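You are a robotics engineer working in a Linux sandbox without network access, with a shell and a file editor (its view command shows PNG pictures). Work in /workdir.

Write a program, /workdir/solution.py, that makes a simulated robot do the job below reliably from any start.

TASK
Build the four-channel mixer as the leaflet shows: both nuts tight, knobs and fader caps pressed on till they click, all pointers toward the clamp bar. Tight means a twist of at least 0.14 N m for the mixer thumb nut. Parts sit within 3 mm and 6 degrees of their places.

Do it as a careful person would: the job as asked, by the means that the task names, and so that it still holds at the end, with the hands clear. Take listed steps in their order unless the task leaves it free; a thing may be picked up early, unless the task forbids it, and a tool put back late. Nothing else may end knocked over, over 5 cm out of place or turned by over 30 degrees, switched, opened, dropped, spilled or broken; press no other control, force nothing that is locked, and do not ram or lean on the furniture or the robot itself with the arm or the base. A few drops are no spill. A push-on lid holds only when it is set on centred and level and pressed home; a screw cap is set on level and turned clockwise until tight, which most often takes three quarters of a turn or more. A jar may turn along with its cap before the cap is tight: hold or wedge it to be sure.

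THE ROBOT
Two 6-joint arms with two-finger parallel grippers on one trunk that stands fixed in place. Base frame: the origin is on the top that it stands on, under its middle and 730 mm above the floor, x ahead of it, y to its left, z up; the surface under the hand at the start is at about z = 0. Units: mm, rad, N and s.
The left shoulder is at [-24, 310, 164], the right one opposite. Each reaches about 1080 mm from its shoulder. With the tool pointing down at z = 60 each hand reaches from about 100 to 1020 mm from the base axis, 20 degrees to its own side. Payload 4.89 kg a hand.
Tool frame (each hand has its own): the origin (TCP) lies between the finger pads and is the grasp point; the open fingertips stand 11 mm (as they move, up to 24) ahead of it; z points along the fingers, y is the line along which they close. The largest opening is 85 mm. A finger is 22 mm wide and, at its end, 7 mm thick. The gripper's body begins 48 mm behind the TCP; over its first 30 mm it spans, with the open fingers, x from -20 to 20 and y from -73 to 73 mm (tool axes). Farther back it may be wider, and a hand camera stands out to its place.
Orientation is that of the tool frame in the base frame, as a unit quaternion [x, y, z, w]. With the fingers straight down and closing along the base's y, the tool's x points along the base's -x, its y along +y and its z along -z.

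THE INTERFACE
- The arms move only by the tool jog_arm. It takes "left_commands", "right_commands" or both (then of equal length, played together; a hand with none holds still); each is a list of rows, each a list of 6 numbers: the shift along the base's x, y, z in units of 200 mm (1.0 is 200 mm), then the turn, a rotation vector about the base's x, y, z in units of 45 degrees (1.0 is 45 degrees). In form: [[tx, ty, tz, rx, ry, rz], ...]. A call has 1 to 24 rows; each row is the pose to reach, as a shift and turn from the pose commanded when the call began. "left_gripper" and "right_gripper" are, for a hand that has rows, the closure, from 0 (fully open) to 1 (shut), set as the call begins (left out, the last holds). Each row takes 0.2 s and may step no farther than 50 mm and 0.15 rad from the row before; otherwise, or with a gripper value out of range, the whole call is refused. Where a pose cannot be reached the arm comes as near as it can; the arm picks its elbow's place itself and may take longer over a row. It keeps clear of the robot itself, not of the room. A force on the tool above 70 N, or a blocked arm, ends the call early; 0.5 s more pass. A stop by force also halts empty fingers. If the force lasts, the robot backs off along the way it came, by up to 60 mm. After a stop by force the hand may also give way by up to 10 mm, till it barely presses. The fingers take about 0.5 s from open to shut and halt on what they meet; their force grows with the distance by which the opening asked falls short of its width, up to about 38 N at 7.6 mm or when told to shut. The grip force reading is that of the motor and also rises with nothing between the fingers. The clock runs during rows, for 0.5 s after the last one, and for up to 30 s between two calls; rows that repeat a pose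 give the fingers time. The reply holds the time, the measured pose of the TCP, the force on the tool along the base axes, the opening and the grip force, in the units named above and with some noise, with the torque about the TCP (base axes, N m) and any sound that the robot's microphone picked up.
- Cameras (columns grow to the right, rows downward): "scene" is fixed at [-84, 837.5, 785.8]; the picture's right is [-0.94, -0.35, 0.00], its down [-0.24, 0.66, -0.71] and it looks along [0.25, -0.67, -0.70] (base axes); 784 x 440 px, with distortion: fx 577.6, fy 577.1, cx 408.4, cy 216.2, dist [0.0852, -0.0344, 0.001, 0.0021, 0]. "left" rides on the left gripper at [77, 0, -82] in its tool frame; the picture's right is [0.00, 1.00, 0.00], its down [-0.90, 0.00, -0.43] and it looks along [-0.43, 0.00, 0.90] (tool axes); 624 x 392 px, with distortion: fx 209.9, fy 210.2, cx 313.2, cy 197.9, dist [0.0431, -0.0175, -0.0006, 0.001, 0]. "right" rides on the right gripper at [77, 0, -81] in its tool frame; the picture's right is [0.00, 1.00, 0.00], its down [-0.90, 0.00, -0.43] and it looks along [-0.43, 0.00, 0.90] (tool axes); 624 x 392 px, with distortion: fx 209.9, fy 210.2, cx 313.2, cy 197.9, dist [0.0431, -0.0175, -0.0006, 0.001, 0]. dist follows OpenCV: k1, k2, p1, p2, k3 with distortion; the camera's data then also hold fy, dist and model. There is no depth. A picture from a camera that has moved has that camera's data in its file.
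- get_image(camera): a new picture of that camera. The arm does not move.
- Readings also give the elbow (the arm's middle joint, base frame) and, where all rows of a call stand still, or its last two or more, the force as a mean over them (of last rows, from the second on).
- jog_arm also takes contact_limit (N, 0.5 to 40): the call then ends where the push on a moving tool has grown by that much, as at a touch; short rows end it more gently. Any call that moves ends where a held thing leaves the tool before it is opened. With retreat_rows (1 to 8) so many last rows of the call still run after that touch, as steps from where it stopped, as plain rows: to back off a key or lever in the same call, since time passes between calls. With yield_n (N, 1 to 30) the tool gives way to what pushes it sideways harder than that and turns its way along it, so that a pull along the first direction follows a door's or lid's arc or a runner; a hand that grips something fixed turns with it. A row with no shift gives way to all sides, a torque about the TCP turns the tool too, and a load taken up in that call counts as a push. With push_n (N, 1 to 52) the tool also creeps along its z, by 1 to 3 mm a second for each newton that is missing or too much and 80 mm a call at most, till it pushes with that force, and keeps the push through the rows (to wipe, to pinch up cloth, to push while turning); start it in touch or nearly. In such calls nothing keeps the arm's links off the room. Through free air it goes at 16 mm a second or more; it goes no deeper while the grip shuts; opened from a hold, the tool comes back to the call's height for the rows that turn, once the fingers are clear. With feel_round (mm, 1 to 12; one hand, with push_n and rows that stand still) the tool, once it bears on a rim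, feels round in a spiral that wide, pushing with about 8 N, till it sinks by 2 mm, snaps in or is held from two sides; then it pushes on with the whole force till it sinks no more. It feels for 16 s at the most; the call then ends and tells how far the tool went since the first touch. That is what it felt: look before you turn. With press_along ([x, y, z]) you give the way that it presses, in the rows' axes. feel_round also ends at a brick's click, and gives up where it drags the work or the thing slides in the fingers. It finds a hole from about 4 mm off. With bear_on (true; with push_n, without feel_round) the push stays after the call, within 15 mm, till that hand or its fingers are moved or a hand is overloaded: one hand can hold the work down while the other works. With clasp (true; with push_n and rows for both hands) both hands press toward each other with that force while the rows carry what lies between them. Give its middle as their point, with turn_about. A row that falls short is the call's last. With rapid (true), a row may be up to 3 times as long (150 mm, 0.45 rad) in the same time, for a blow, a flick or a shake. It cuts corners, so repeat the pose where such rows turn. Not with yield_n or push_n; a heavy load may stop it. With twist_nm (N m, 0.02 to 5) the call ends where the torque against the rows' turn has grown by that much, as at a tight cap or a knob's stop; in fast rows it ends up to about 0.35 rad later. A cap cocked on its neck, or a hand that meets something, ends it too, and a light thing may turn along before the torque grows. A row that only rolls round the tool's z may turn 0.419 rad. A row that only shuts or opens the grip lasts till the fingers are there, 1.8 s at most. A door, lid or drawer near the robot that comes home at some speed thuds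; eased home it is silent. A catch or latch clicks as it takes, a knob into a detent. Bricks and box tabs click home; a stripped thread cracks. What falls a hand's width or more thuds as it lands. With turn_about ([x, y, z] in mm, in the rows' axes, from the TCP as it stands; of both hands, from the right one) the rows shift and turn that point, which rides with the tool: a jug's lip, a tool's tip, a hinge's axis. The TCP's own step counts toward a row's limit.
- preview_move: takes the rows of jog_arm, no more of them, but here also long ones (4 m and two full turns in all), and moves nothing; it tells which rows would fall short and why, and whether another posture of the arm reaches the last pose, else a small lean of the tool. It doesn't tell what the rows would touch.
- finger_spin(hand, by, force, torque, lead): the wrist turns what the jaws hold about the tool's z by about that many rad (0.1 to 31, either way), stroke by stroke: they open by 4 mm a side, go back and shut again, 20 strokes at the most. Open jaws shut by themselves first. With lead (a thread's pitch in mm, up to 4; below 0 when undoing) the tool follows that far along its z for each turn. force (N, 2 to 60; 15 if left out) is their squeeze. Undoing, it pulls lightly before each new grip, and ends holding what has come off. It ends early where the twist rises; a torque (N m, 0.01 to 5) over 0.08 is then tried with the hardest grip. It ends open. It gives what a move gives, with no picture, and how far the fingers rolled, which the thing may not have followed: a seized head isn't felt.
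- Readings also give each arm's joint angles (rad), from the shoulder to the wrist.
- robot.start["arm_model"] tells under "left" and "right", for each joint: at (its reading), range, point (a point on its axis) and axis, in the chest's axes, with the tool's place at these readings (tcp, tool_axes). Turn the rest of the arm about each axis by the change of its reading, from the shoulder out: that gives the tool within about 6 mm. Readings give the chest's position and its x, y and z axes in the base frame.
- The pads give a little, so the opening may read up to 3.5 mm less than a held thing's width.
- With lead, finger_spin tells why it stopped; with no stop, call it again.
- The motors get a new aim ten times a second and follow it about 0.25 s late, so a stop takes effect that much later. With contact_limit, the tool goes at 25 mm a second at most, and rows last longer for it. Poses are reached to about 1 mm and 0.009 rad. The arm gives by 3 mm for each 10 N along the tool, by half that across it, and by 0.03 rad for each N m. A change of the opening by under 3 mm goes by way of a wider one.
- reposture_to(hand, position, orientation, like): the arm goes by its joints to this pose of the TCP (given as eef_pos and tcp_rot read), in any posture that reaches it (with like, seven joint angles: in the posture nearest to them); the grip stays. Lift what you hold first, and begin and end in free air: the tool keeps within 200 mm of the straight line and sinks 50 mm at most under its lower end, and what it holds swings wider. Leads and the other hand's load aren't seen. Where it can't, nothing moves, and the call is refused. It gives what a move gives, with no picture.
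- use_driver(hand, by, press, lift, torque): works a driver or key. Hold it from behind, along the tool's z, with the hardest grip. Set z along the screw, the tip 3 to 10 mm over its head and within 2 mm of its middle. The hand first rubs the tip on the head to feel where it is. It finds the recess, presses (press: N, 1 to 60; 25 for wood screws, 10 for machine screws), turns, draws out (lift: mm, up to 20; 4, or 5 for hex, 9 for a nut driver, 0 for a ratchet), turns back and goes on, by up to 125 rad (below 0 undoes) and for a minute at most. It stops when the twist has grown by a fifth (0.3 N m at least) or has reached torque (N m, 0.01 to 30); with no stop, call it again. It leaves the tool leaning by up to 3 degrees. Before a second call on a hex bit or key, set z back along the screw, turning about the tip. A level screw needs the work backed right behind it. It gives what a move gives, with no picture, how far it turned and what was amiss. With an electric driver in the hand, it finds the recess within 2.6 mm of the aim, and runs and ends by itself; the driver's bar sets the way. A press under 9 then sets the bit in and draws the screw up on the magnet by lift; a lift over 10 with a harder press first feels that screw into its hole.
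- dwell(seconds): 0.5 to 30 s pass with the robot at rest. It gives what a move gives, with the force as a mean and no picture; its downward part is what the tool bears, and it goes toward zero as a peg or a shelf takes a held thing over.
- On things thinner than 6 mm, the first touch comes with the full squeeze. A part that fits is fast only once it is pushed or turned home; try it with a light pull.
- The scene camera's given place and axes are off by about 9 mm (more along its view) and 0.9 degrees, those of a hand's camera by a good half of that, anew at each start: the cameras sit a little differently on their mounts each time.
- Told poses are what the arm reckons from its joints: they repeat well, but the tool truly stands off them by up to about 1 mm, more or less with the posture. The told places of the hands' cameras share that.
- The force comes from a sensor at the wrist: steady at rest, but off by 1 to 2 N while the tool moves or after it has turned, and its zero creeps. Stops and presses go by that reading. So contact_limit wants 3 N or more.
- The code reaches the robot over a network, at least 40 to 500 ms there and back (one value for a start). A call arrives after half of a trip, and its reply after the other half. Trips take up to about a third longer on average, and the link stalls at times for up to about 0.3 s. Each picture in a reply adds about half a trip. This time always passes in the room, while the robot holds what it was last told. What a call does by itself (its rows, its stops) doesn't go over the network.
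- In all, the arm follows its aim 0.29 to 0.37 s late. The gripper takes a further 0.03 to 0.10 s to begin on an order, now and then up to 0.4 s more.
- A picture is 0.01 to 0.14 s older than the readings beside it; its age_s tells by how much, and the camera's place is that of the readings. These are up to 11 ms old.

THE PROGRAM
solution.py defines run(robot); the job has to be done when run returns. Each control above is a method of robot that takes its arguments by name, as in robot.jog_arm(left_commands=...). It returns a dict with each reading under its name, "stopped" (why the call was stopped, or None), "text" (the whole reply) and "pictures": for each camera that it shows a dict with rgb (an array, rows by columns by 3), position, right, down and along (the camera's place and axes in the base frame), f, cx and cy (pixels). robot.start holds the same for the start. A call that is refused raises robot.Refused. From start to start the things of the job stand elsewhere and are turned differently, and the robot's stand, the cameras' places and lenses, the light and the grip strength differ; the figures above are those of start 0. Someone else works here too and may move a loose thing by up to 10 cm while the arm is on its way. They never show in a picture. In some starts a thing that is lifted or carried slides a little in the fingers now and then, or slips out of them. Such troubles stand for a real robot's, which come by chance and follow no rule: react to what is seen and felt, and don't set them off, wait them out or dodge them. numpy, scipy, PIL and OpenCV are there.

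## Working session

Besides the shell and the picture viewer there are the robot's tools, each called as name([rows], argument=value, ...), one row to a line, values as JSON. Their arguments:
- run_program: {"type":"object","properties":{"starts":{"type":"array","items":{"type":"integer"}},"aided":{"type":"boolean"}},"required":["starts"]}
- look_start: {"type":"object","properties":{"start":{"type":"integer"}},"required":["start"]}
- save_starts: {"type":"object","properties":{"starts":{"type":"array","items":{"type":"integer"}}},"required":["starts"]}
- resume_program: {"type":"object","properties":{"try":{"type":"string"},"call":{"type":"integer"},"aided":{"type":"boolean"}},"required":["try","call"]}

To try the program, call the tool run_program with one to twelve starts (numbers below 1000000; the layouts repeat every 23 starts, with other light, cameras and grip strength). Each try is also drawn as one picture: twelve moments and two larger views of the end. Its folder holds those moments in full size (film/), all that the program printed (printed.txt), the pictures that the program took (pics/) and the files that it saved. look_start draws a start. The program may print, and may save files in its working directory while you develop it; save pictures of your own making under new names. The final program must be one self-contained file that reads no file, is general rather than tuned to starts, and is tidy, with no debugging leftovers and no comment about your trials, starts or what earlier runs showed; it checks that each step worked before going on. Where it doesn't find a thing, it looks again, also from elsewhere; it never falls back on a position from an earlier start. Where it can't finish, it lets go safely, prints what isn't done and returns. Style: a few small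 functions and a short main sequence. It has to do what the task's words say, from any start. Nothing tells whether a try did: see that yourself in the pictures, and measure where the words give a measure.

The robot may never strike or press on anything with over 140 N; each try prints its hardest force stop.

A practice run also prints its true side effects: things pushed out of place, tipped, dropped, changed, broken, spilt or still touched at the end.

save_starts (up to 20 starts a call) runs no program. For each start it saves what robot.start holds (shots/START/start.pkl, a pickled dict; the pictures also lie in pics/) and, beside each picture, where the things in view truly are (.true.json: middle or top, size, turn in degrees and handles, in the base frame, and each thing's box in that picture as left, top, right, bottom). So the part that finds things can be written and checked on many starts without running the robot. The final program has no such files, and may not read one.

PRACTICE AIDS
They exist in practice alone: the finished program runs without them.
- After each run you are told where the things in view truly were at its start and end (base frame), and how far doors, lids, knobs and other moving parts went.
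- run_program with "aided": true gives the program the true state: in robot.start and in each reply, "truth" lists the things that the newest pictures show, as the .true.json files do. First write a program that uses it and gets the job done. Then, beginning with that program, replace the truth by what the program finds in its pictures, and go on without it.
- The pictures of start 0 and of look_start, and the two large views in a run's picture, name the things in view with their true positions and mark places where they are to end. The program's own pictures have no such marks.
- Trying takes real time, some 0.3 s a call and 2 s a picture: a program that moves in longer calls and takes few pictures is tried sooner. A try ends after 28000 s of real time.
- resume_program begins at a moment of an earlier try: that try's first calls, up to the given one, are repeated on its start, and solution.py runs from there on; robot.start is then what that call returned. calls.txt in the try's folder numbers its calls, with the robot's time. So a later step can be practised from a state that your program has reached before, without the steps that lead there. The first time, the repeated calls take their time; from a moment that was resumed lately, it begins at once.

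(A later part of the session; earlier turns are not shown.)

```bash
cd /workdir && cat src/40_arm.py src/50_kinds.py src/60_scene.py
```

```text
# ---------------------------------------------------------------- arm geometry

UPPER_ARM, FOREARM, SHOULDER_OFFSET, WRIST_OFFSET, WRIST_LINK, HAND = 425, 392, 138, 134, 100, 242


def tip_reach(gap):
    """How far the fingertips stand ahead of the TCP at this opening."""
    return 11 + 57.15 * (np.sqrt(1 - (gap / 114.3 - 0.088) ** 2) - 0.755)


def finger_points(gap):
    """Points on the fingers' surfaces, as balls (x, y, z, radius) in the tool frame."""
    tip = tip_reach(gap)
    return np.array([(x, side * (gap / 2 + out), tip - back, 0) for side in (-1, 1) for x in (-11, -4, 4, 11)
                     for out, back in ((0, 0), (7, 0), (10, 10), (13, 20), (15, 32))])


def finger_hulls(gap):
    """Corner points of the pads and of the finger links, which hide what is behind them from the hand's camera."""
    tip, inner = tip_reach(gap), gap / 2
    pad = [(11.5, inner - 0.5, tip + 1), (11.5, inner + 9, tip + 1), (11.5, inner - 0.5, tip - 40), (11.5, inner + 15, tip - 25)]
    link = [(21, inner + 1, tip - 38), (21, inner + 15, tip - 37), (15, inner + 32, tip - 45), (12, 72, -62), (21, 6, -62)]
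    return [np.array([(a * x, side * y, z) for x, y, z in part for a in (-1, 1)]) for part in (pad, link) for side in (-1, 1)]


def hand_balls(gap):
    """Balls round the finger links, the gripper's body and the camera."""
    tip = tip_reach(gap)
    half = [(gap / 2 + 10, tip - 46, 14), (gap / 2 + 21, tip - 53, 12), (gap / 4 + 36, tip / 2 - 64, 16), (50, -72, 18), (14, -80, 30)]
    body = [(0, 0, -z, 40) for z in (110, 140, 170)] + [(0, 0, -z, 44) for z in (205, 240, 260)]
    return np.array([(0, s * y, z, r) for y, z, r in half for s in (-1, 1)] + body + [(84, 0, -95, 27), (52, 0, -108, 16)])


def posture(foot, poses):
    """For each tool pose: balls round the arm's near links, round its wrist, and about how many mm the joints have to spare."""
    side, up, axis = -np.sign(foot[1]), np.array([0, 0, 1.0]), poses[:, :3, 2]
    wrist = at(poses) - HAND * axis - foot
    span = np.hypot(wrist[:, 0], wrist[:, 1])
    azimuth = np.arctan2(wrist[:, 1], wrist[:, 0]) - side * np.arcsin(np.minimum(WRIST_OFFSET / span, 1))
    ahead = np.c_[np.cos(azimuth), np.sin(azimuth), 0 * azimuth]
    left = np.cross(up, ahead)
    link, inward = unit(np.cross(axis, left)), side * left
    joint = wrist - WRIST_LINK * link - WRIST_OFFSET * inward
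    length = norm(joint, axis=1)
    bend = np.arccos(np.clip((UPPER_ARM ** 2 + length ** 2 - FOREARM ** 2) / (2 * UPPER_ARM * length), -1, 1))
    rise = np.arctan2(joint[:, 2], dot(joint, ahead)) + bend
    elbow = UPPER_ARM * (np.cos(rise)[:, None] * ahead + np.sin(rise)[:, None] * up)
    roll = np.arccos(np.clip(-dot(poses[:, :3, 0], link), -1, 1))
    spare = np.min([span - WRIST_OFFSET - 40, length - 160, 790 - length, 200 * (radians(169) - roll), 300 * (0.92 - abs(dot(axis, left)))], 0)

    def beads(a, b, radius, count):
        return [np.c_[foot + a + (b - a) * f, np.full(len(poses), radius)] for f in np.linspace(0, 1, count)]

    out = SHOULDER_OFFSET * inward
    near = beads(0 * out, out, 64, 4) + beads(out, elbow + out, 54, 9) + beads(elbow + out, elbow, 62, 3) + beads(elbow, 0.8 * joint + 0.2 * elbow, 44, 6)
    far = beads(joint, wrist - WRIST_LINK * link, 47, 4) + beads(wrist - 1.15 * WRIST_LINK * link, wrist - 50 * link, 45, 2)
    return np.stack(near, 1), np.stack(far, 1), spare


def carried(poses, balls):
    return np.concatenate([apply(poses, balls[:, :3]), np.broadcast_to(balls[:, 3:], (len(poses), len(balls), 1))], 2)


def room_between(a, b):
    """Least gap between two sets of balls, per pose."""
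    squared = dot(a[..., :3], a[..., :3])[:, :, None] + dot(b[..., :3], b[..., :3])[:, None] - 2 * a[..., :3] @ np.swapaxes(b[..., :3], 1, 2)
    return (np.sqrt(abs(squared)) - a[:, :, None, 3] - b[:, None, :, 3]).min((1, 2))


def room_around(balls, solids):
    """Least gap between balls and solids, per pose, up to 50 mm."""
    least = np.full(len(balls), 50.0)
    for pose, blocks in solids if len(balls) else []:
        local = apply(inv(pose), balls[..., :3])
        low, high = (local - balls[..., 3:]).min((0, 1)), (local + balls[..., 3:]).max((0, 1))
        for block in blocks:
            if (np.maximum(low - block.centre, block.centre - high) - block.half).max() < 50:
                least = np.minimum(least, (distance(block, local) - balls[..., 3]).min(1))
    return least


def as_balls(points, radius=0):
    return np.c_[points, np.full(len(points), radius)]


# ---------------------------------------------------------------- the parts

# A place to grip a part: the fingers close along the frame's y, and their tips go by depth past its origin, or up to spare less.
# Handles that cost nothing serve for building the part in.
Handle = namedtuple("Handle", "frame width depth spare cost")
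# A way to lie: the turns that it allows, how freely a pose is fitted, and by how much it must beat lying upright.
Rest = namedtuple("Rest", "turns spread handicap")
Step = namedtuple("Step", "kind place")


class Kind:
    """A sort of part. Anchors are its patches of colour; from rise above its place it is lowered, and let go at drop."""

    def __init__(self, name, blocks, colour, anchors, tipped, leaning, handles, rise, drop=0, symmetry=1):
        self.name, self.colour, self.anchors, self.handles, self.rise, self.drop = name, colour, np.array(anchors, float), handles, rise, drop
        self.radius, self.round, self.long = max(blocks[0].half), blocks[0].sides > 4, max(blocks[0].half) > 20
        self.shape, self.sketch = Shape(blocks, 1 + self.radius / 60, 45), Shape(blocks, 2.5 + self.radius / 14, 45)
        self.balls = as_balls(self.sketch.points[~self.sketch.printed][::1 + 3 * self.round])
        self.twins = np.array(spins(symmetry))
        self.level = np.array([2.5, 2.5, 0, 0, 0, 2.5 / self.radius])
        free = self.level + np.r_[0, 0, 2.5, [min(0.2, 400 / self.radius ** 2)] * 2, 0]
        self.rests = [Rest(np.array([yaw @ attitude for attitude in group for yaw in spins(int(16 + self.radius))]), spread, handicap)
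                      for groups, spread, handicap in (([[np.eye(4)]], self.level, 0), (tipped, self.level, 0.03), (leaning, free, 0.05))
                      for group in groups] + [Rest(np.empty((0, 4, 4)), free, 0.1)] * int(self.long)  # a long part may lie anyhow


def spins(count, phase=0.0):
    return [turn(z=2 * pi * (k + phase) / count) for k in range(count)]


def rolled(*angles, faces=(np.eye(4),)):
    return [turn(x=angle) @ face for angle in angles for face in faces]


QUARTER, ENDWAYS, KNOB_FLATS = turn(z=pi / 2), turn(x=pi / 2), spins(8, 0.5)
STRIPS = {colour: Kind(f"{colour} strip", strip_blocks(colour), colour, [(32, 0, 0), (-1, 0, 0), (-61, 0, 9)],
                       tipped=[rolled(1.46, -1.46)], leaning=[rolled(0.1, -0.1, faces=[QUARTER]), rolled(0.33, -0.33)],
                       handles=[Handle(shift(x), 37, 5.5, 1.5, abs(x) / 25) for x in (0, -20, 20, -40, 40)]
                       + [Handle(shift(-61, 0, 9) @ QUARTER, 8, 2, 4.5, 3), Handle(shift(-18, 0, -17) @ ENDWAYS, 34, 4, 4.5, 3)],
                       rise=43, drop=6) for colour in CHANNELS}
BAR = Kind("clamp bar", BAR_BLOCKS, "dark", [(0, y, 5) for _, y in STUDS], tipped=[], leaning=[rolled(0.06, -0.06)],
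           handles=[Handle(shift(y=y) @ QUARTER, 16, 2.5, 3, abs(y) / 25) for y in (0, -25, 25, -50, 50)], rise=28, symmetry=2)
NUT = Kind("thumb nut", NUT_BLOCKS, "yellow", [(0, 0, 2)],
           tipped=[rolled(pi / 2, faces=spins(12)[:6]), rolled(pi)], leaning=[rolled(0.3), rolled(0.8)],
           handles=[Handle(flat, 21.3, 3, 4.5, 0) for flat in spins(12)[:6]] + [Handle(ENDWAYS, 14, 4, 4.5, 1)], rise=19, symmetry=36)
KNOBS = {colour: Kind(f"{colour} knob", knob_blocks(colour), colour, [(0, 0, 0)],
                      tipped=[rolled(pi / 2, faces=KNOB_FLATS), rolled(pi)], leaning=[rolled(0.6, faces=KNOB_FLATS)],
                      handles=[Handle(flat, 15.2, 2, 4.5, 0) for flat in KNOB_FLATS[:4]] + [Handle(KNOB_FLATS[0] @ ENDWAYS, 17, 3, 4.5, 1)],
                      rise=20) for colour in CHANNELS}
CAP = Kind("fader cap", CAP_BLOCKS, "white", [(0, 0, 7), (0, 6, 0), (0, -6, 0)],
           tipped=[rolled(pi / 2, -pi / 2), rolled(pi / 2, faces=[QUARTER]), rolled(pi)], leaning=[rolled(0.6) + rolled(0.45, faces=[QUARTER])],
           handles=[Handle(np.eye(4), 12, 2, 4.5, 0), Handle(QUARTER, 20, 2, 3, 0.3), Handle(ENDWAYS, 14, 2, 3, 1)], rise=19, symmetry=2)

# The leaflet's steps, with each part's place in the case's frame.
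STEPS = ([Step(STRIPS[colour], shift(0, y)) for colour, y in CHANNELS.items()] + [Step(BAR, shift(STUDS[0][0], 0, 5))]
         + [Step(NUT, shift(x, y, 17)) for x, y in STUDS]
         + [Step(KNOBS[colour], shift(x, y, 9)) for colour, y in CHANNELS.items() for x in SHAFTS]
         + [Step(CAP, shift(FADER, y, 8)) for y in CHANNELS.values()])


# ---------------------------------------------------------------- finding the parts

SURE, LIKELY, GONE = 0.55, 0.35, 0.22  # shares of a part's edges that the pictures show
CLOSE = 230  # range of a close view


def on_ray(view, ray, heights):
    return at(view.pose) + np.outer(np.subtract(heights, at(view.pose)[2]), ray / ray[2])


def meets(view, ray, solids):
    return room_around(as_balls(on_ray(view, ray, np.arange(0, 110, 3)), 3)[None], solids)[0] < 0


def spans(kind, view, ray):
    """Poses of a long part, lying anyhow, that have one patch of colour on this ray and another on a second patch."""
    eye, firsts, poses = at(view.pose), on_ray(view, ray, np.arange(8, 110, 7)), [np.empty((0, 4, 4))]
    others = sorted((spot for spot in view.spots(kind.colour) if 0.04 < norm(spot[1] - ray) < kind.radius / 90), key=lambda spot: -spot[0])
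    for (a, b), (_, other), first, sign in product(permutations(kind.anchors, 2), others[:5], firsts, (1, -1)):
        nearest = eye + dot(first - eye, other) * other
        if (square := dot(b - a, b - a) - dot(nearest - first, nearest - first)) > -4 * norm(b - a):
            way = unit(nearest + sign * np.sqrt(max(square, 0)) * other - first)
            if abs(way[2]) < 0.75:
                along = turn(*unit(np.cross(b - a, way)) * np.arccos(dot(unit(b - a), way))) @ shift(*-a)
                poses.append([shift(*first) @ turn(*way * angle) @ along for angle in np.arange(24) * pi / 12])
    poses = np.concatenate(poses)
    return poses[(dot(eye - at(poses), poses[:, :3, 2]) > 0) & (apply(poses, kind.shape.corners)[..., 2] > -6).all(1)]


class Part:
    """A loose part, with the views that show it where it lies."""

    def __init__(self, kind, pose, rest=None, views=(), score=1.0):
        self.kind, self.pose, self.rest, self.views, self.score = kind, pose, rest or kind.rests[0], list(views), score
        self.studied = False

    def refined(self):
        """The part as it fits its views best, whichever way it is turned."""
        kind, rest, views = self.kind, self.rest, self.views
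        poses = np.r_[[self.pose], shift(*at(self.pose)) @ rest.turns]
        pose = fit(kind.shape, poses[rating(kind.sketch, poses, views).argmax()], views, rest.spread)
        return Part(kind, pose, rest, views, agreement(kind.shape, pose, views)[0] - rest.handicap)

    @property
    def solid(self):
        return self.pose, self.kind.shape.solids


class Scene:
    """What is known of the workplace."""

    def __init__(self):
        self.bench = self.case = None
        self.loose, self.built, self.doubts = [], [], []

    def fixtures(self):
        return TRUNK + ([] if self.bench is None else [(self.bench @ pose, blocks) for pose, blocks in ROOM] + [(self.case, CASE_HULL)])

    def mounted(self):
        return [Part(step.kind, self.case @ step.place) for step in self.built]

    def things(self, but=None, near=None):
        return [p.solid for p in self.loose + self.mounted() if p is not but and (near is None or norm(at(p.pose) - near) < 90 + p.kind.radius)]

    def solids(self, but=None, near=None):
        return self.fixtures() + self.things(but, near)

    def floor(self, points):
        """Height of the table, the board or the case under each point."""
        height = np.full(points.shape[:-1], -999.0)
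        for pose, block in ((self.bench, TABLE), (self.bench, BOARD), (self.case, CASE_HULL[0])):
            over = (abs(apply(inv(pose), points) - block.centre) < block.half)[..., :2].all(-1)
            height[over] = at(pose)[2] + block.centre[2] + block.half[2]
        return height

    def ground(self, kind, poses, beyond):
        """For each pose of a part: the heights of the floor so far beyond its corners."""
        return self.floor(apply(poses, kind.shape.corners + beyond * unit(kind.shape.corners)))

    def assembly(self, spacing=3):
        """The case with what has been built into it."""
        slots = [slot for colour, slot in SLOTS.items() if all(step.kind is not STRIPS[colour] for step in self.built)]
        parts = [block._replace(centre=block.centre + at(step.place)) for step in self.built for block in step.kind.shape.blocks]
        return Shape(CASE_FRAME + slots + parts, spacing)

    def follow_case(self, view, held=()):
        """Measures anew where the case stands; tells whether the view shows it."""
        shape, views, spread = self.assembly(), [view.among(list(held))], np.array([3, 3, 0, 0, 0, 0.03])
        case = fit(shape, self.case, views, spread)
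        if agreement(shape, case, views)[0] < SURE:
            case = fit(shape, climb(self.assembly(10), case, views, 3 * spread), views, spread)
        if agreement(shape, case, views)[0] < LIKELY:
            return False
        self.case = case
        return True

    def guesses(self, kind, rest, view, ray):
        """Poses that rest in this way, leaning only where the ground steps up, and have a patch of colour about on the ray."""
        random = np.random.default_rng(0)
        poses = np.repeat(rest.turns, max(len(kind.anchors), 200 // len(rest.turns)), 0)
        anchors = apply(poses, kind.anchors)[np.arange(len(poses)), np.arange(len(poses)) % len(kind.anchors)]
        corners = apply(poses, kind.shape.corners)
        lowest = corners[..., 2:] < corners[..., 2:].min(1, keepdims=True) + 0.5
        feet, kept = (corners * lowest).sum(1) / lowest.sum(1), []
        for height in (0, 9, FACE):
            poses[:, :3, 3] = on_ray(view, ray, height + (anchors - feet)[:, 2]) - anchors
            poses[:, :2, 3] += random.normal(0, 16 / kind.radius, (len(poses), 2))
            borne = self.ground(kind, poses, 4).max(1) > height + 1 if rest.spread[3] and height < FACE else True
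            kept.append(poses[borne & (abs(self.floor(at(poses) + feet) - height) < 3)])
        poses = np.concatenate(kept)
        return poses[room_around(as_balls(at(poses), 3)[:, None], self.solids(near=on_ray(view, ray, [20])[0])) > 0]

    def explain(self, kinds, view, ray, views):
        """The part that best accounts for a patch of colour on this ray, or None."""
        options, parts = [], []
        for kind in kinds:
            for rest in kind.rests:
                poses = self.guesses(kind, rest, view, ray) if len(rest.turns) else spans(kind, view, ray)
                poses = poses[at(poses)[:, 2] < self.ground(kind, poses, 0).max(1) + 15 - kind.shape.corners[:, 2].min()]
                if len(poses):
                    poses = poses[np.argsort(-rating(kind.sketch, poses, [view]))[:40]]
                    seen = self.witnesses(views, at(poses[0])) or [view]
                    ratings = rating(kind.sketch, poses, seen)
                    options.append((ratings.max() - rest.handicap / 2, kind, rest, poses[ratings.argmax()], seen))
        for promise, kind, rest, pose, seen in sorted(options, key=lambda option: -option[0])[:5]:
            if parts or promise > 0.11:
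                parts.append(Part(kind, climb(kind.sketch, pose, seen, rest.spread), rest, seen).refined())
        return max(parts, key=lambda part: part.score, default=None)

    def witnesses(self, views, point):
        """The three nearest views that show a point."""
        views = sorted(views, key=lambda view: norm(at(view.pose) - point))
        clear = (view for view in views if view.among(self.solids(near=point)).shows(point + [0, 0, 5]))
        return [view.among([(self.case, CASE_HULL[:1])] + self.things(near=point)) for view in islice(clear, 3)]

    def missing(self):
        return Counter(step.kind for step in STEPS) - Counter(item.kind for item in self.built + self.loose)

    def known(self):
        """The parts that a loose one could be taken for."""
        return self.loose + [part for part in self.mounted() if not part.kind.long]

    def admit(self, part):
        if self.missing()[part.kind] and room_around(as_balls([at(part.pose)], 5)[None], [other.solid for other in self.known()])[0] > 0:
            self.loose.append(part)

    def leads(self, views, colour):
        """Views and rays of the patches worth a closer look: strong ones first, those on the case or on other parts last."""
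        found, busy = [], [(self.case, CASE_HULL[:1])] + self.things()
        for view in views:
            for strength, ray in view.spots(colour):
                low = on_ray(view, ray, [20])
                if self.floor(low)[0] > -10 and not hidden(self.fixtures()[:-1], at(view.pose), low)[0]:
                    found.append((strength - 9 * meets(view, ray, busy), view, ray))
        return [lead[1:] for lead in sorted(found, key=lambda lead: -lead[0])]

    def search(self, views, earlier=(), enough=LIKELY):
        """Looks in these views for the parts whose places aren't known; earlier views help to tell how they lie."""
        for colour in ("blue", "green", "red", "yellow", "dark", "white"):
            doubtful = []
            for view, ray in self.leads(views, colour)[:150] if any(kind.colour == colour for kind in self.missing()) else []:
                known = self.known() + [part for part in doubtful if part.score > 0.45]
                if not meets(view, ray, [part.solid for part in known if part.kind.colour == colour]):
                    if part := self.explain([kind for kind in self.missing() if kind.colour == colour], view, ray, [*views, *earlier]):
                        (self.admit if part.score > SURE else doubtful.append)(part)
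            for part in doubtful:
                part.score -= 0.1 * (at(part.pose)[2] > FACE)
            for part in sorted(doubtful, key=lambda part: -part.score):
                (self.admit if part.score > enough else self.doubts.append)(part)

    def likeliest_doubts(self, kind):
        """Gives, and forgets, the few best sightings of this kind that were too faint to be believed."""
        for _ in range(3):
            if part := max((part for part in self.doubts if part.kind is kind and part.score > GONE), key=lambda part: part.score, default=None):
                self.doubts = [other for other in self.doubts if other.kind is not kind or norm(at(other.pose) - at(part.pose)) > 20]
                yield part

    def still_there(self, part, view):
        """How well a new view shows a part where it was; 1 if it doesn't show that place closely."""
        view, shape = view.among(self.solids(part, at(part.pose))), part.kind.shape
        if norm(at(view.pose) - at(part.pose)) > CLOSE + 30 or not view.shows(at(part.pose) + [0, 0, 5]):
            return 1
        return agreement(shape, fit(shape, part.pose, [view], part.kind.level), [view])[0]

    def review(self, view, part):
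        """Checks the parts in a close view and measures the given one anew; gives it, or None if it is gone."""
        self.loose.remove(part)
        views = [view] + (part.views if self.still_there(part, view) > GONE else [])
        self.loose = [other for other in self.loose if self.still_there(other, view) > GONE]
        same = Part(part.kind, part.pose, part.rest, self.witnesses(views, at(part.pose)) or [view]).refined()
        found = self.explain([part.kind], view, unit(apply(part.pose, part.kind.anchors)[0] - at(view.pose)), views)
        found = found if found and found.score > same.score + 0.02 else same
        if found.score > LIKELY:
            found.studied = part.studied and len(views) > 1
            self.admit(found)
        self.search([view], enough=0.45)
        return found if found in self.loose else None
```

```bash
cd /workdir && cat src/70_motion.py src/75_plan.py
```

```text
# ---------------------------------------------------------------- moving an arm

class Stuck(Exception):
    """The job can't go on."""


def tool(x, y, z, yaw=0.0, lean_x=0.0, lean_y=0.0):
    """A tool pose; at no yaw and no lean the fingers point down, with the camera on the robot's side."""
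    return shift(x, y, z) @ turn(lean_x, lean_y) @ turn(z=yaw) @ DOWN


def above(pose, height):
    return shift(z=height) @ pose


class Arm:
    """One arm. While the other one works it waits at its home."""

    def __init__(self, robot, side, scene):
        self.robot, self.side, self.scene, self.other = robot, side, scene, None
        self.foot = np.add(robot.start["arm_model"][side]["point"][0], robot.start["chest position"])
        self.mount, self.clicked = np.eye(4), False
        self.load = self.hold = self.grip = None  # the kind of part in the hand, its pose in the tool frame, and how it was taken
        self.home = self.aim = View(robot.start["pictures"][side], side, self.mount, 85).tool
        self.bias = at(self.aim) - robot.start[f"{side}_eef_pos"]
        self.read(robot.start)

    def read(self, reply):
        self.pose = shift(*reply[f"{self.side}_eef_pos"] + self.bias)
        self.pose[:3, :3] = Rotation.from_quat(reply[f"{self.side}_tcp_rot"]).as_matrix()
        self.gap, self.text = reply[f"{self.side}_finger_gap"], reply["text"]
        self.clicked |= any(line.startswith("heard") and ("snap" in line or "click" in line) for line in self.text.splitlines())
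        if self.load and self.gap < self.grip.width - 4:
            self.load = None

    def look(self):
        view = View(self.robot.get_image(camera=self.side)["pictures"][self.side], self.side, self.mount, self.gap)
        self.aim = self.pose = view.tool
        return view

    def play(self, poses, gap=None, **options):
        """Takes the tool through the poses, a row each; tells whether it got to the end."""
        if gap is not None:
            options[f"{self.side}_gripper"] = 1 - gap / 85
        for first in range(0, len(poses), 24):
            rows = np.array(poses[first:first + 24])
            options[f"{self.side}_commands"] = np.c_[(at(rows) - at(self.aim)) / 200, rotvec(rows @ inv(self.aim)) / (pi / 4)].tolist()
            reply = self.robot.jog_arm(**options)
            self.read(reply)
            stopped = reply["stopped"] or "out of reach" in self.text
            self.aim = self.pose if stopped or "push_n" in options else rows[-1]
            if stopped:
                return False
        return True

    def stay(self, rows=1, gap=None, **options):
        return self.play([self.aim] * rows, gap, **options)

    def coordinates(self, pose):
        """The arguments of tool() for a pose, with the yaw that the wrist can reach without unwinding."""
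        x, y, _ = at(pose) - HAND * pose[:3, 2] - self.foot
        middle = np.arctan2(y, x) + np.sign(self.foot[1]) * np.arcsin(min(1, WRIST_OFFSET / np.hypot(x, y)))
        return (*at(pose), middle + wrap(heading(pose @ DOWN) - middle), *tilt(pose @ DOWN)[:2])

    def slide(self, goal, gap=None, **options):
        """Goes straight to a pose nearby."""
        return self.play([tool(*point) for point in between(self.coordinates(self.aim), self.coordinates(goal), 20, 0.1)], gap, **options)

    def balls(self, poses, gap):
        near, far, spare = posture(self.foot, poses)
        return near, far, carried(poses, hand_balls(gap)), spare

    def margin(self, poses, gap, solids, load=False):
        """For each tool pose: the room to spare round the fingers, the load, the hand and the arm."""
        near, far, hand, spare = self.balls(poses, gap)
        links, tips = np.concatenate([near[:, 6:], far], 1), finger_points(gap)
        if load:
            tips = np.r_[tips, carried(self.hold[None], self.load.balls)[0]]
        tips, other = carried(poses, tips), np.concatenate(self.other.balls(self.other.home[None], 50)[:3], 1)
        coarse = [spare, room_around(hand, solids) - 4, room_around(links, solids) - 8,
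                  room_between(np.concatenate([hand, tips[:, 1:40:5]], 1), near) - 28, room_between(np.concatenate([links, hand], 1), other) - 32]
        return np.minimum(room_around(tips, solids) - 1.2, 2 * np.min(coarse, 0))

    def route(self, goal, gap):
        """The legs of a short, free way to the goal, or None. Near its ends it may be as narrow as they are."""
        solids, gaps = self.scene.solids(), {round(self.gap), round(gap)}

        def margin(points):
            return np.min([self.margin(np.array([tool(*point) for point in points]), width, solids, self.load) for width in gaps], 0)

        def exits(here):
            firsts = [[], [self.coordinates(tool(*here) @ shift(z=-70))]] + [[(*here[:2], z, *here[3:])] for z in (105, 135, 165, 230) if z > here[2] + 5]
            seconds = [(x, y, z, here[3], 0, 0) for x, y, z in ((320, here[1], 200), (320, 0.6 * here[1], 130), (300, 0, 200))]
            return [[here, *first] for first in firsts] + [[here, *first, second] for first in firsts[:3] for second in seconds]

        @lru_cache(None)
        def free(a, b):
            points = between(a, b, 12, 0.08)
            away = norm((points[:, None] - ends) * (1, 1, 0, 60, 150, 150), axis=2)
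            return (margin(points) >= np.minimum(12, (narrowest + 0.1 * away).min(1))).all()

        def length(corners):
            steps = np.diff(corners, axis=0)
            return np.maximum(norm(steps[:, :3], axis=1), 200 * norm(steps[:, 3:], axis=1)).sum() + 60 * len(corners)

        ends = [self.coordinates(self.aim), self.coordinates(goal)]
        narrowest = margin(ends) - 2
        for corners in sorted((out + back[::-1] for out in exits(ends[0]) for back in exits(ends[1])), key=length):
            legs = list(zip(corners, corners[1:]))
            if narrowest[1] > -4 and all(free(*leg) for leg in legs[-1:] + legs):
                return legs

    def go(self, goal, gap=None):
        """Goes to the goal round whatever is in the way; tells whether it got there."""
        if norm(at(self.other.aim) - at(self.other.home)) > 8 and not self.other.go(self.other.home, 0):
            raise Stuck(f"the {self.other.side} arm can't make way")
        load = self.load
        for _ in range(3):
            legs, pace = self.route(goal, self.gap if gap is None else gap), (45, 0.14) if load else (55, 0.33)
            if not legs:
                break
            if self.play([tool(*point) for a, b in legs for point in (*between(a, b, *pace), b)], gap, rapid=not load):
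                return True
            if self.load is not load or "left the tool" not in self.text:
                break
        return False

    def settle_at(self, home):
        if not self.go(home, 0):
            raise Stuck(f"the {self.side} arm can't get out of the way")
        self.home = home


def between(a, b, step, swing):
    """Even steps from one set of tool coordinates to another."""
    change = np.subtract(b, a)
    count = int(max(norm(change[:3]) / step, (abs(change[3]) + norm(change[4:])) / swing)) + 1
    return np.linspace(a, b, count + 1)[1:]


# ---------------------------------------------------------------- planning

HOVER = 36  # height over a grip from which the hand looks and comes down
Grip = namedtuple("Grip", "cost arm pose width opening")  # pose: the tool in the part's frame
Move = namedtuple("Move", "grip place station")  # to a place in the case's frame, or else to a free spot, as the part lying there


def awkwardness(arm, poses, gap, solids):
    """A cost for working at each tool pose, coming from above; infinite where there is no room."""
    margins = arm.margin(np.concatenate([above(poses, height) for height in (0, HOVER / 2, HOVER)]), gap, solids).reshape(3, -1)
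    cost = np.arccos(np.minimum(-poses[:, 2, 2], 1)) - 0.3 * np.minimum(margins.min(0), 3) - 0.04 * np.minimum(margins[2], 25)
    return np.where(margins.min(0) > 0, cost + 0.004 * np.maximum(norm(at(poses) - arm.foot, axis=1), 550), np.inf)


def finger_places(kind, pose, solids, straight):
    """Cost, tool pose in the part's frame, width and opening of the best place for the fingers at each handle and lean."""
    offsets = np.array([(0, 0)] if straight else list(product((0, 3, -3, 6, -6), (0, 2, -1.5, -3, -4.5))))
    leans = [(0, 0)] if straight else product(np.arange(-12, 12) * pi / 12, (0, 0.15, -0.15, 0.3, -0.3))
    for handle, (lean, skew) in product(kind.handles, leans):
        depth = handle.depth + abs(skew) * handle.width / 2 - tip_reach(handle.width)
        nominal = handle.frame @ turn(y=lean) @ turn(x=skew) @ DOWN @ shift(z=depth)
        if (straight and handle.cost) or (pose @ nominal)[2, 2] > -0.45:
            continue
        tools, options = np.array([nominal @ shift(aside, 0, deeper) for aside, deeper in offsets]), []
        firm = offsets[:, 1] >= 6 * abs(skew) - handle.spare
        for extra, penalty in ((12, 0), (6, 0.4)):
            opened, shut = finger_points(handle.width + extra), finger_points(handle.width)
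            room = room_around(carried(pose @ tools, np.r_[opened, shut]), solids) - 1.3
            own = room_around(carried(tools, np.r_[opened, hand_balls(handle.width)]), [(np.eye(4), kind.shape.solids)]) - 1
            overhang = np.clip(kind.shape.corners[:, 2].min() - apply(tools, shut[:, :3])[..., 2].min(1), 0, 5)
            cost = handle.cost + penalty + 5 * abs(skew) + 0.05 * abs(offsets[:, 0]) + 0.25 * abs(offsets[:, 1]) + 0.25 * overhang
            options += [(cost[i] - 0.3 * min(room[i], 3), cost[i], tools[i], handle.width, handle.width + extra) for i in np.flatnonzero(firm & (room > 0) & (own > 0))]
        if options:
            yield min(options, key=lambda option: option[0])[1:]


def grips(cell, part, pose, straight):
    """The ways for either arm to take a part that lies at this pose, the best first; if straight, only those fit for building."""
    found, solids = [], cell.scene.solids(part)
    for cost, place, width, opening in finger_places(part.kind, pose, cell.scene.solids(part, at(pose)), straight):
        both = np.array([place, place @ turn(z=pi)])
        for arm in cell.arms:
            for grip, extra in zip(both, awkwardness(arm, pose @ both, opening, solids)):
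                if extra < np.inf:
                    found.append(Grip(cost + extra + effort(arm, arm.aim, pose @ grip) + cell.distrust(pose @ grip), arm, grip, width, opening))
    return sorted(found, key=lambda grip: grip.cost)


def effort(arm, start, goal):
    change = np.subtract(arm.coordinates(goal), arm.coordinates(start))
    return 0.0008 * norm(change[:3]) + 0.12 * norm(change[3:])


def direct_move(cell, part, pose, step):
    """The best move that takes a part from this pose right to its place, or None."""
    options, solids = [], cell.scene.solids(part)
    for grip in grips(cell, part, pose, True)[:12]:
        places = step.place @ part.kind.twins
        tools = above(cell.scene.case @ places @ grip.pose, part.kind.drop + 1.5)
        for place, goal, cost in zip(places, tools, awkwardness(grip.arm, tools, grip.width + 6, solids)):
            if cost < np.inf:
                options.append((grip.cost + cost + effort(grip.arm, pose @ grip.pose, goal), Move(grip, place, None)))
    return min(options, key=lambda option: option[0])[1] if options else None


def stations(cell, part, grip, rest):
    """Free, level places where a part in this grip can be laid down in this way, the best first."""
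    scene, kind, random = cell.scene, part.kind, np.random.default_rng(0)
    tools = rest.turns @ grip.pose
    turns = rest.turns[(tools[:, 2, 2] < -0.45) & (abs(tools[:, 2, 1]) < 0.35)]
    if not len(turns):
        return []
    poses = turns[random.integers(len(turns), size=1500)]
    poses[:, :3, 3] = apply(scene.bench, random.uniform((-170, -380, 0), (70, 380, 0), (len(poses), 3)))
    ground = scene.floor(at(poses))
    poses[:, 2, 3] = ground - apply(poses, kind.shape.corners)[..., 2].min(1)
    handy = np.min([norm((at(poses) - arm.foot)[:, :2], axis=1) for arm in cell.arms], 0) > 270
    poses = poses[handy & (np.ptp(scene.ground(kind, poses, 20), axis=1) < 1) & (ground < 10)]
    room = room_around(carried(poses, kind.balls), scene.things(part) + [(scene.case, CASE_HULL)] + TRUNK)
    poses, room = poses[room > 16][:80], room[room > 16][:80]
    if not len(poses):
        return []
    cost = awkwardness(grip.arm, above(poses @ grip.pose, 5), grip.width + 12, scene.solids(part)) - 0.03 * room
    cost += [effort(grip.arm, part.pose @ grip.pose, pose @ grip.pose) + 0.002 * norm(at(pose) - at(scene.case)) for pose in poses]
    return [Part(kind, poses[i], rest) for i in np.argsort(cost) if cost[i] < np.inf]


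def first_move(cell, part, pose, step, stops):
    """The first move of a way to the part's place on which it is laid down so many times, or None."""
    if not stops:
        return direct_move(cell, part, pose, step)
    rest = part.kind.rests[stops - 1]
    moves = (Move(grip, None, station) for grip in grips(cell, part, pose, False) for station in stations(cell, part, grip, rest)[:2])
    return next((move for move in islice(moves, 16) if first_move(cell, part, move.station.pose, step, stops - 1)), None)


def drag_move(cell, part):
    """A move that slides a part under the shut fingertips to where it can be gripped, or None."""
    scene, kind, solids = cell.scene, part.kind, cell.scene.solids(part)
    poses = np.array([shift(*reach * spin[:3, 0]) for reach in (30, 60) for spin in spins(12)]) @ part.pose
    room = [room_around(carried(above(part.pose + f * (poses - part.pose), 3), kind.balls), solids) for f in (0.25, 0.5, 0.75, 1)]
    poses = poses[(np.min(room, 0) > 0.5) & (np.ptp(scene.ground(kind, poses, 18), axis=1) < 1)]
    top = np.r_[at(part.pose)[:2], apply(part.pose, kind.shape.corners)[:, 2].max()]
    tools = np.array([tool(0, 0, 0, yaw, *lean * spin[:2, 0]) for yaw in np.arange(8) * pi / 4 for spin in spins(8) for lean in (0, 0.25, 0.5)])
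    for pose, tips in zip(tools, apply(tools, finger_points(0)[:, :3])):
        pose[:3, 3] = top - tips[tips[:, 2] < tips[:, 2].min() + 0.5].mean(0)
    options = []
    for pose in sorted(poses, key=lambda pose: -room_around(carried(pose[None], kind.balls), scene.things(part))[0])[:8]:
        for grip, arm in product(grips(cell, part, pose, False)[:1], cell.arms):
            costs = sum(awkwardness(arm, above(shift(*way) @ tools, 1), 0, solids) for way in (np.zeros(3), at(pose) - at(part.pose)))
            costs += [cell.distrust(pose) for pose in tools]
            options.append(Move(Grip(costs.min() + grip.cost, arm, inv(part.pose) @ tools[costs.argmin()], 0, 0), None, Part(kind, pose, part.rest)))
    return min((move for move in options if move.grip.cost < np.inf), key=lambda move: move.grip.cost, default=None)


def plan(cell, part, step):
    """A part goes right to its place if it can; else it is first stood up in the open, and before that laid there on its side."""
    for stops in range(3 if part.pose[2, 2] < 0.8 else 2):
        if move := first_move(cell, part, part.pose, step, stops):
            return move
    return drag_move(cell, part)


def vantage(cell, point, direction):
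    """An arm and a tool pose for a close view of a point, about from this direction; or None."""
    options, solids = [], cell.scene.solids()
    leans = [(0, 0)] + [0.45 * spin[:2, 0] for spin in spins(6)]
    ways = [(spin @ turn(y=slant))[:3, 2] for spin in spins(12) for slant in (0.45, 0.8)]
    for arm in cell.arms:
        poses, costs = [], []
        for yaw, lean in product(np.arange(-6, 6) * pi / 6, leans):
            pose = tool(0, 0, 0, yaw, *lean)
            camera = pose @ CAMERAS[arm.side]
            for way in ways:
                right, down, along = -way @ camera[:3, :3]
                if abs(right) < 0.7 * along and -0.5 * along < down < 0.03 * along:
                    poses.append(shift(*point + 180 * way - at(camera)) @ pose)
                    costs.append(4 * norm(way - direction) + effort(arm, arm.aim, poses[-1]))
        costs = np.where(arm.margin(np.array(poses), 0, solids) > 14, costs, np.inf)
        clear = (i for i in np.argsort(costs) if costs[i] < np.inf and not hidden(cell.scene.fixtures(), at(poses[i] @ CAMERAS[arm.side]), point[None])[0])
        options += [(costs[i], arm, poses[i]) for i in islice(clear, 1)]
    return min(options, key=lambda option: option[0])[1:] if options else None
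```

```bash
cd /workdir && cat src/80_work.py
```

```text
# ---------------------------------------------------------------- looking round

class Cell:
    """The robot's two arms and what they know."""

    def __init__(self, robot):
        self.scene, self.failures = Scene(), []
        self.arms = left, right = [Arm(robot, side, self.scene) for side in ("left", "right")]
        left.other, right.other = right, left

    def distrust(self, pose):
        """A cost for a grip like one that has failed."""
        return 1.5 * sum(close(pose, failed, 15, 0.2) for failed in self.failures)


def spot_case(scene, view):
    """The case's pose in a view, found by its row of coloured labels, or None."""
    sketch = scene.assembly(10)
    poses = np.array([shift(x, 0, FACE) @ turn(z=yaw) for x in range(200, 400, 3) for yaw in np.linspace(-0.3, 0.3, 13)])
    poses = np.array([shift(y=y) for y in range(-260, 260, 4)])[:, None] @ poses
    labels = view.pixels(apply(inv(view.pose) @ poses, np.array([block.centre for block in CASE_FRAME if block.colour])))
    colours = sum(np.minimum(sample(likeness(view.logs, colour), labels[:, :, i]), 0.2) for i, colour in enumerate(CHANNELS))
    poses = poses.reshape(-1, 4, 4)[np.argsort(-colours.ravel())[:1000]]
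    spread = np.array([4, 4, 6, 0, 0, 0.02])
    cases = [fit(sketch, climb(sketch, pose, [view], spread), [view], spread) for pose in poses[np.argsort(-rating(sketch, poses, [view]))[:5]]]
    case = max(cases, key=lambda pose: agreement(sketch, pose, [view])[0])
    return case if agreement(sketch, case, [view])[0] > 0.5 else None


def find_case(cell):
    """Draws the hands back from the wall, finds the case and sends the arms to either side of it."""
    scene, (left, right) = cell.scene, cell.arms
    for arm in cell.arms:
        arm.settle_at(tool(320, at(arm.aim)[1], 260))
    right.settle_at(tool(330, -430, 260))
    for y, yaw in ((0, 0), (-80, 0.5), (100, -0.5)):
        left.settle_at(tool(320, y, 240, yaw))
        if (case := spot_case(scene, left.look())) is not None:
            scene.case = shift(*at(case)[:2], FACE) @ turn(z=heading(case))
            scene.bench = above(scene.case, -FACE)
            return
    raise Stuck("the case isn't in sight")


def solve_mount(scene, views, sightings):
    """The case's pose and the camera's mounting error that best fit these views of the case and of the shut finger pads."""
    rows = np.vstack([np.c_[np.eye(3)[:, :2], -view.told[:3, :3]] for view in views])
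    x, y, *offset = np.linalg.lstsq(rows, np.concatenate([at(case) - [0, 0, FACE] for case in sightings]), rcond=None)[0]
    guess, shape = shift(x, y, FACE) @ turn(z=np.median([heading(case) for case in sightings])), scene.assembly()
    spread = [9, 9, 0.01, 0.001, 0.001, 0.1, 4, 4, 8, 0.01, 0.01, 0.01]
    terms = [(view, shape, lambda v, change: inv(v.told @ nudge(change[6:])) @ guess @ nudge(change)) for view in views]
    change = adjust(terms, spread, (6, 4, 3, 2, 2), np.r_[np.zeros(6), offset, np.zeros(3)])
    for view in map(copy, views):
        view.free = np.ones_like(view.free)
        terms.append((view, Shape(SHUT_PADS, 1), lambda v, change: inv(v.told @ nudge(change[6:])) @ v.tool))
    change = adjust(terms, spread, (3, 2, 2), change)
    return guess @ nudge(change), nudge(change[6:])


def calibrate(arm):
    """Finds how the camera truly sits on this hand, from views of the case from several sides."""
    scene, side, views, sightings = arm.scene, np.sign(arm.foot[1]), [], []
    for x, y, z, yaw in ((0, 0, 170, 110), (0, 0, 170, -10), (0, 0, 170, -130), (37, 50, 120, 0), (0, 0, 150, -70), (10, 0, 150, 50)):
        if arm.go(shift(*at(scene.bench)) @ tool(x, side * y, z, side * radians(yaw)), 0):
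            view = arm.look()
            if (case := spot_case(scene, view)) is not None:
                views.append(view)
                sightings.append(case)
        if len(views) >= 4:
            case, mount = solve_mount(scene, views, sightings)
            for view in views:
                view.correct(mount)
            if agreement(scene.assembly(), case, views)[0] > 0.65:
                scene.case, scene.bench, arm.mount = case, above(case, -FACE), mount
                return
    raise Stuck(f"the {arm.side} camera's views of the case don't agree")


def lookouts(arm, yaw=0.0):
    """Tool poses from which this arm's camera covers its side of the table."""
    middle = at(arm.scene.bench)[1]
    places = {"left": [(190, 110, 190, 0.26), (320, middle + 230, 200, 0.26), (340, middle + 410, 200, 0.17)],
              "right": [(430, middle - 70, 190, 0), (190, -130, 190, 0.26), (290, middle - 270, 190, 0.26),
                        (430, middle - 340, 190, 0), (330, middle - 490, 190, 0.17)]}
    return [tool(min(x, 380) if yaw else x, y, z, yaw, 0, lean) for x, y, z, lean in places[arm.side]]


def survey(cell):
    """Calibrates both cameras, measures the board and finds the loose parts."""
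    scene, views = cell.scene, []
    for arm in cell.arms:
        calibrate(arm)
        views += [arm.look() for pose in lookouts(arm) if arm.go(pose, 0)]
        arm.settle_at(tool(330, at(scene.bench)[1] + 400 * np.sign(arm.foot[1]), 250))
    scene.bench = fit(Shape([BOARD], 6), scene.bench, [view.among([(scene.case, CASE_HULL)]) for view in views], [2, 2, 0, 0, 0, 0.005])
    scene.search(views)


def search_stops(cell, kind, last, here, yaw):
    """Arms and poses to look for a part from: over where the last hand was, close to faint sightings, and all over the table."""
    def close_ups():
        return filter(None, (vantage(cell, at(part.pose), unit(part.pose[:3, 2] + [0, 0, 2])) for part in cell.scene.likeliest_doubts(kind)))

    tour = sorted(((arm, pose) for arm in cell.arms for pose in lookouts(arm, yaw)), key=lambda stop: norm(at(stop[1]) - here[:3]))
    return chain([(last, tool(*here[:2], 170, yaw or here[3]))], close_ups(), tour, close_ups())


def find(cell, kind):
    """The loose parts of this kind, those on the case first. Looks for missing ones, from ever other sides while none is known."""
    scene, views, last = cell.scene, [], max(cell.arms, key=lambda arm: norm(at(arm.aim) - at(arm.home)))
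    here = last.coordinates(last.aim)
    for yaw in (0, 1.2, -1.2, 2.3):
        for arm, pose in takewhile(lambda _: kind in scene.missing(), search_stops(cell, kind, last, here, yaw)):
            if arm.go(pose, 0):
                views.append(arm.look())
                scene.search(views[-1:], views[:-1], 0.38 if yaw else 0.45)
        if parts := [part for part in scene.loose if part.kind is kind]:
            return sorted(parts, key=lambda part: -part.score - part.pose[2, 2] - part.studied - 9 * (at(part.pose)[2] > FACE))
    raise Stuck(f"no loose {kind.name} is in sight")


def study(cell, part):
    """Looks at a part that isn't standing upright from the side that it leans to and from the opposite one."""
    leaning = unit(part.pose[:3, 2] * [1, 1, 0])
    for sense in (1, -1):
        arm, pose = vantage(cell, at(part.pose), unit(sense * leaning + [0, 0, 1])) or (None, None)
        if arm and arm.go(pose, 0) and not (part := cell.scene.review(arm.look(), part)):
            return
    part.studied = True


# ---------------------------------------------------------------- handling parts

def let_go(arm, extra=6):
    """Opens the fingers a little and lifts them clear."""
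    arm.load = None
    arm.stay(2, min(85, arm.gap + extra))
    arm.slide(above(arm.aim, HOVER))


def come_down(cell, part, grip):
    """Looks at a part from just above and lowers the hand most of the way; gives the part as it is seen now, or None."""
    arm, scene, planned = grip.arm, cell.scene, part.pose @ grip.pose
    if arm.go(above(planned, HOVER), grip.opening):
        if not (part := scene.review(arm.look(), part)):
            return None
        twins = part.pose @ part.kind.twins
        part.pose = twins[norm(rotvec(twins @ grip.pose @ inv(planned)), axis=1).argmin()]
        goal = part.pose @ grip.pose
        if not close(goal, planned, 5, 0.3):
            return None
        if arm.margin(goal[None], grip.opening, scene.solids(part))[0] > -1.2 and arm.slide(above(goal, 22)):
            return part
    cell.failures.append(planned)
    return None


def fetch(cell, part, grip):
    """Takes a part and lifts it, off the case gently; tells whether it is in the hand."""
    if not (part := come_down(cell, part, grip)):
        return False
    arm, goal = grip.arm, part.pose @ grip.pose
    gently = {"contact_limit": 4 + part.kind.radius / 8} if cell.scene.floor(at(part.pose)[None])[0] > 10 else {}
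    if arm.slide(goal, contact_limit=8) and arm.stay(1, 0) and -3 < arm.gap - grip.width < 2.5:
        arm.load, arm.hold, arm.grip = part.kind, inv(grip.pose), grip
    lifted = arm.load and arm.slide(above(goal, HOVER), **gently) and arm.load
    if lifted or arm.gap < 3:
        cell.scene.loose.remove(part)
    if lifted:
        return True
    arm.load = None
    cell.failures.append(goal)
    arm.stay(2, grip.opening)
    arm.slide(above(goal, HOVER))
    return False


def drag(cell, part, move):
    """Presses on a part with the shut fingertips and slides it into the open."""
    arm, way = move.grip.arm, at(move.station.pose) - at(part.pose)
    if part := come_down(cell, part, move.grip):
        cell.failures.append(part.pose @ move.grip.pose)
        arm.slide(above(arm.aim, -25), contact_limit=4)
        arm.play([shift(*way * f) @ arm.aim for f in np.r_[0, 0, np.linspace(0, 1, 10)]], push_n=8)
        arm.slide(above(arm.aim, HOVER + 10), 50)
        cell.scene.loose[cell.scene.loose.index(part)] = move.station
        cell.scene.review(arm.look(), move.station)


def measure_hold(arm, view):
    """Finds how the load sits in the fingers, where it may have slid or turned; tells whether the view shows it there."""
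    kind, taken, options = arm.load, inv(arm.grip.pose), []
    spin, slip = 0.3 if kind in KNOBS.values() else 0.015, 3.5 + kind.radius / 20
    for hold, spread, handicap in ((taken, [1.5, 0.5, 0, 0, 0, spin], 0), (taken, [slip, 0.5, 0, 0, 0, spin], 0.02),
                                   (arm.hold, [slip, 0.5, 4, 0, 0, spin], 0.05), (arm.hold, [slip, 0.5, 4, spin / 5, min(0.25, 8 / kind.radius), spin], 0.08)):
        pose = fit(kind.shape, climb(kind.sketch, view.tool @ hold, [view], np.array(spread), view.tool), [view], spread, view.tool)
        options.append((agreement(kind.shape, pose, [view])[0] - handicap, pose))
    score, pose = max(options, key=lambda option: option[0])
    if score < LIKELY:
        return False
    arm.hold = inv(view.tool) @ (along_pointer(view, pose) if kind in KNOBS.values() else pose)
    return True


def set_down(cell, arm, station=None):
    """Lays the load down at a free spot."""
    held = Part(arm.load, arm.aim @ arm.hold)
    spare = (part for rest in held.kind.rests[:2] for part in stations(cell, held, arm.grip, rest)[:3])
    for part in chain([station] if station else [], spare):
        arrived = arm.go(above(part.pose @ arm.grip.pose, 20))
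        if not arm.load:
            return
        if arrived:
            measure_hold(arm, arm.look())
            goal = above(part.pose @ inv(arm.hold), 20)
            if close(goal, arm.aim, 4, 0.1) or not arm.go(goal):
                goal = arm.aim
            part.pose = above(goal @ arm.hold, at(part.pose)[2] - at(goal @ arm.hold)[2])
            arm.slide(above(part.pose @ inv(arm.hold), -1.5), contact_limit=4)
            let_go(arm, 12)
            cell.scene.loose.append(part)
            return
    raise Stuck(f"there is no room to lay the {held.kind.name} down")


def line_up(scene, arm, kind, place):
    """Brings the load over its place, seeing both in one picture; gives the tool pose that seats it, or None."""
    for _ in range(4):
        if not arm.go(above(scene.case @ place @ inv(arm.hold), kind.rise)) or not arm.load:
            return None
        view = arm.look()
        if not measure_hold(arm, view) or not scene.follow_case(view, [(view.tool @ arm.hold, kind.shape.solids)]):
            return None
        goal = scene.case @ place @ inv(arm.hold)
        if goal[2, 2] > (-0.998 if kind is NUT else -0.95) or arm.margin(above(goal, kind.drop + 2)[None], arm.gap, scene.solids())[0] < -1:
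            return None
        if close(above(goal, kind.rise), arm.aim, 3, 0.08):
            return goal if arm.slide(above(goal, kind.rise - 5)) and arm.load else None


def height(arm, goal):
    return at(arm.pose)[2] - at(goal)[2]


def lower(arm, goal, slack):
    """Lowers the load till it bears, and if need be eases or feels it in; tells whether it is within slack of its seat."""
    arm.aim, arm.clicked = arm.pose, False
    arm.play([above(goal, height(arm, goal) - 2), above(goal, -1)], contact_limit=4)
    for feeling in ({}, {"feel_round": 3}):
        if arm.load and not arm.clicked and height(arm, goal) > slack:
            arm.stay(5, push_n=9, **feeling)
    return arm.clicked or (arm.load and height(arm, goal) < slack)


def lay_in(arm, goal):
    return lower(arm, goal, arm.load.drop + 2.5)


def press_on(arm, goal):
    """Presses the load on till it clicks; if it slides in the fingers instead, presses on its top with their shut tips."""
    if lower(arm, goal, 5) and not arm.clicked:
        arm.stay(4, push_n=20)
        if not arm.clicked:
            let_go(arm)
            arm.slide(above(goal, 22), 0)
            arm.slide(goal, contact_limit=4)
            arm.stay(5, push_n=30)
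    return arm.clicked


def free_yaws(arm, pose):
    """The range of yaws round a pose through which the open hand can turn."""
    x, y, z, yaw = arm.coordinates(pose)[:4]
    yaws = yaw + np.arange(-56, 57) * 0.1
    blocked = arm.margin(np.array([tool(x, y, z, angle) for angle in yaws]), 31, arm.scene.solids()) < 1.5
    return yaws[:56][blocked[:56]].max(initial=yaws[0]) + 0.2, yaws[57:][blocked[57:]].min(initial=yaws[-1]) - 0.2


def run_down(arm, stud, seat, angle, low, high):
    """Spins a nut down in strokes from the high yaw to the low one, with a grip so light that it slips at the end."""
    level = seat + 3
    for _ in range(int(np.ceil(angle / (high - low)))):
        back = [tool(*stud, level, yaw) for yaw in np.linspace(arm.coordinates(arm.aim)[3], high, 15)]
        sunk = max(level - PITCH * (high - low) / (2 * pi), seat - 1)
        forth, level = [tool(*stud, *point) for point in np.linspace((level, high), (sunk, low), 15)], sunk
        if not arm.play([arm.aim] + back, 31):
            return
        arm.play(forth[:1] + forth, 19)
        if arm.gap < 20.3:
            return


def twist(arm, angle, torque):
    """Turns a nut by up to this angle; tells whether it came to resist with this torque."""
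    arm.read(arm.robot.finger_spin(hand=arm.side, by=angle, force=35, torque=torque, lead=PITCH))
    arm.aim = arm.pose
    return "rose to the torque" in arm.text


def screw_on(arm, goal):
    """Starts the nut on its stud, runs it down and tightens it well beyond the 0.14 N m that are asked for."""
    lower(arm, goal, 0)
    if not arm.load or height(arm, goal) > 5.8:
        return False
    start, stud, (low, high) = arm.aim, at(arm.pose @ arm.hold)[:2], free_yaws(arm, above(goal, 2))
    turned = np.clip(arm.coordinates(start)[3] - low, 0, 2.5)
    arm.play([shift(*stud) @ turn(z=-angle) @ shift(*-stud) @ start for angle in np.arange(0, turned + 0.01, 0.14)], push_n=5)
    arm.load = None
    arm.stay(2, 31)
    arm.aim = arm.pose
    run_down(arm, stud, at(goal @ arm.hold @ arm.grip.pose)[2], THREAD - turned, low, high)
    if arm.gap < 20.3:
        return False
    if not any(twist(arm, 4, 0.2) and (twist(arm, 1, 0.34) or twist(arm, 1, 0.2)) for _ in range(12)):
        print("A thumb nut is on, but isn't felt to be tight.")
    return True


def seen_at_place(scene, step, view):
    """The step's part as a view shows it in its place or resting just over it, or None."""
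    place, kind = scene.case @ step.place, step.kind
    views = [view.among([(scene.case, CASE_FRAME[:3])] + scene.things(near=at(place)))]
    rest = kind.rests[-1 if kind.long else 0]._replace(spread=np.array([0.5, 0.5, 2, 0, 0, kind.level[5]]), handicap=0)
    part = Part(kind, climb(kind.sketch, place, views, rest.spread), rest, views).refined()
    if kind in KNOBS.values():
        part.pose = along_pointer(view, part.pose)
    return part if part.score > 0.45 and at(part.pose)[2] > at(place)[2] - 4 else None


def sits_right(part, place):
    """Whether a part is all the way down in its place and points the right way."""
    sunk = max(0, at(place)[2] - at(part.pose)[2])
    return any(close(above(pose, sunk), place, 3, radians(6)) for pose in part.pose @ part.kind.twins)


def inspect(scene, arm, step, fast):
    """Lets go and looks; tells whether the step is done. A part that is there but isn't home counts as loose again."""
    let_go(arm)
    view = arm.look()
    scene.follow_case(view, [(scene.case @ step.place, step.kind.shape.solids)])
    part = seen_at_place(scene, step, view)
    right = part and sits_right(part, scene.case @ step.place)
    if fast and not right:
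        print(f"A {step.kind.name} is fast, but doesn't look right.")
    if fast or (right and step.kind.long):
        return True
    if part:
        scene.admit(part)
    return False


def build_in(scene, step, move):
    """Puts the load in its place; tells whether it has clicked, come tight or, if it is only to lie there, is seen to."""
    arm, kind = move.grip.arm, step.kind
    seat = screw_on if kind is NUT else lay_in if kind.long else press_on
    for _ in range(3):
        if not arm.load or (goal := line_up(scene, arm, kind, move.place)) is None:
            break
        if seat(arm, goal):
            return inspect(scene, arm, step, not kind.long)
        if arm.load:
            arm.slide(above(goal, kind.rise))
    over = norm((at(arm.pose @ arm.hold) - at(scene.case @ step.place))[:2]) < 10
    return over and not arm.load and inspect(scene, arm, step, False)


def do_step(cell, step):
    """Brings one part to its place, by way of free spots if it lies badly."""
    for _ in range(24):
        parts = find(cell, step.kind)
        if parts[0].pose[2, 2] < 0.98 and not parts[0].studied:
            study(cell, parts[0])
            continue
        part, move = next(((part, move) for part in parts if (move := plan(cell, part, step))), (None, None))
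        if not move:
            raise Stuck(f"no hand can get at the {step.kind.name}")
        if not move.grip.width:
            drag(cell, part, move)
        elif fetch(cell, part, move.grip) and not move.station and build_in(cell.scene, step, move):
            cell.scene.built.append(step)
            return
        if move.grip.arm.load:
            set_down(cell, move.grip.arm, move.station)
    raise Stuck(f"the {step.kind.name} won't go to its place")


def withdraw(cell):
    """Lays down what a hand still holds and takes the hands away from the work."""
    for arm in cell.arms:
        with suppress(Stuck, arm.robot.Refused):
            if arm.load:
                arm.slide(above(arm.aim, -at(arm.aim)[2]), contact_limit=4)
                let_go(arm, 12)
            if norm(at(arm.aim) - at(arm.home)) > 8:
                arm.go(arm.home)


def run(robot):
    cell = Cell(robot)
    try:
        find_case(cell)
        survey(cell)
        for step in STEPS:
            do_step(cell, step)
        print("The mixer is built.")
    except (Stuck, robot.Refused) as trouble:
        print(f"Stopped: {trouble}. Not done: {', '.join(step.kind.name for step in STEPS[len(cell.scene.built):])}.")
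    withdraw(cell)
```

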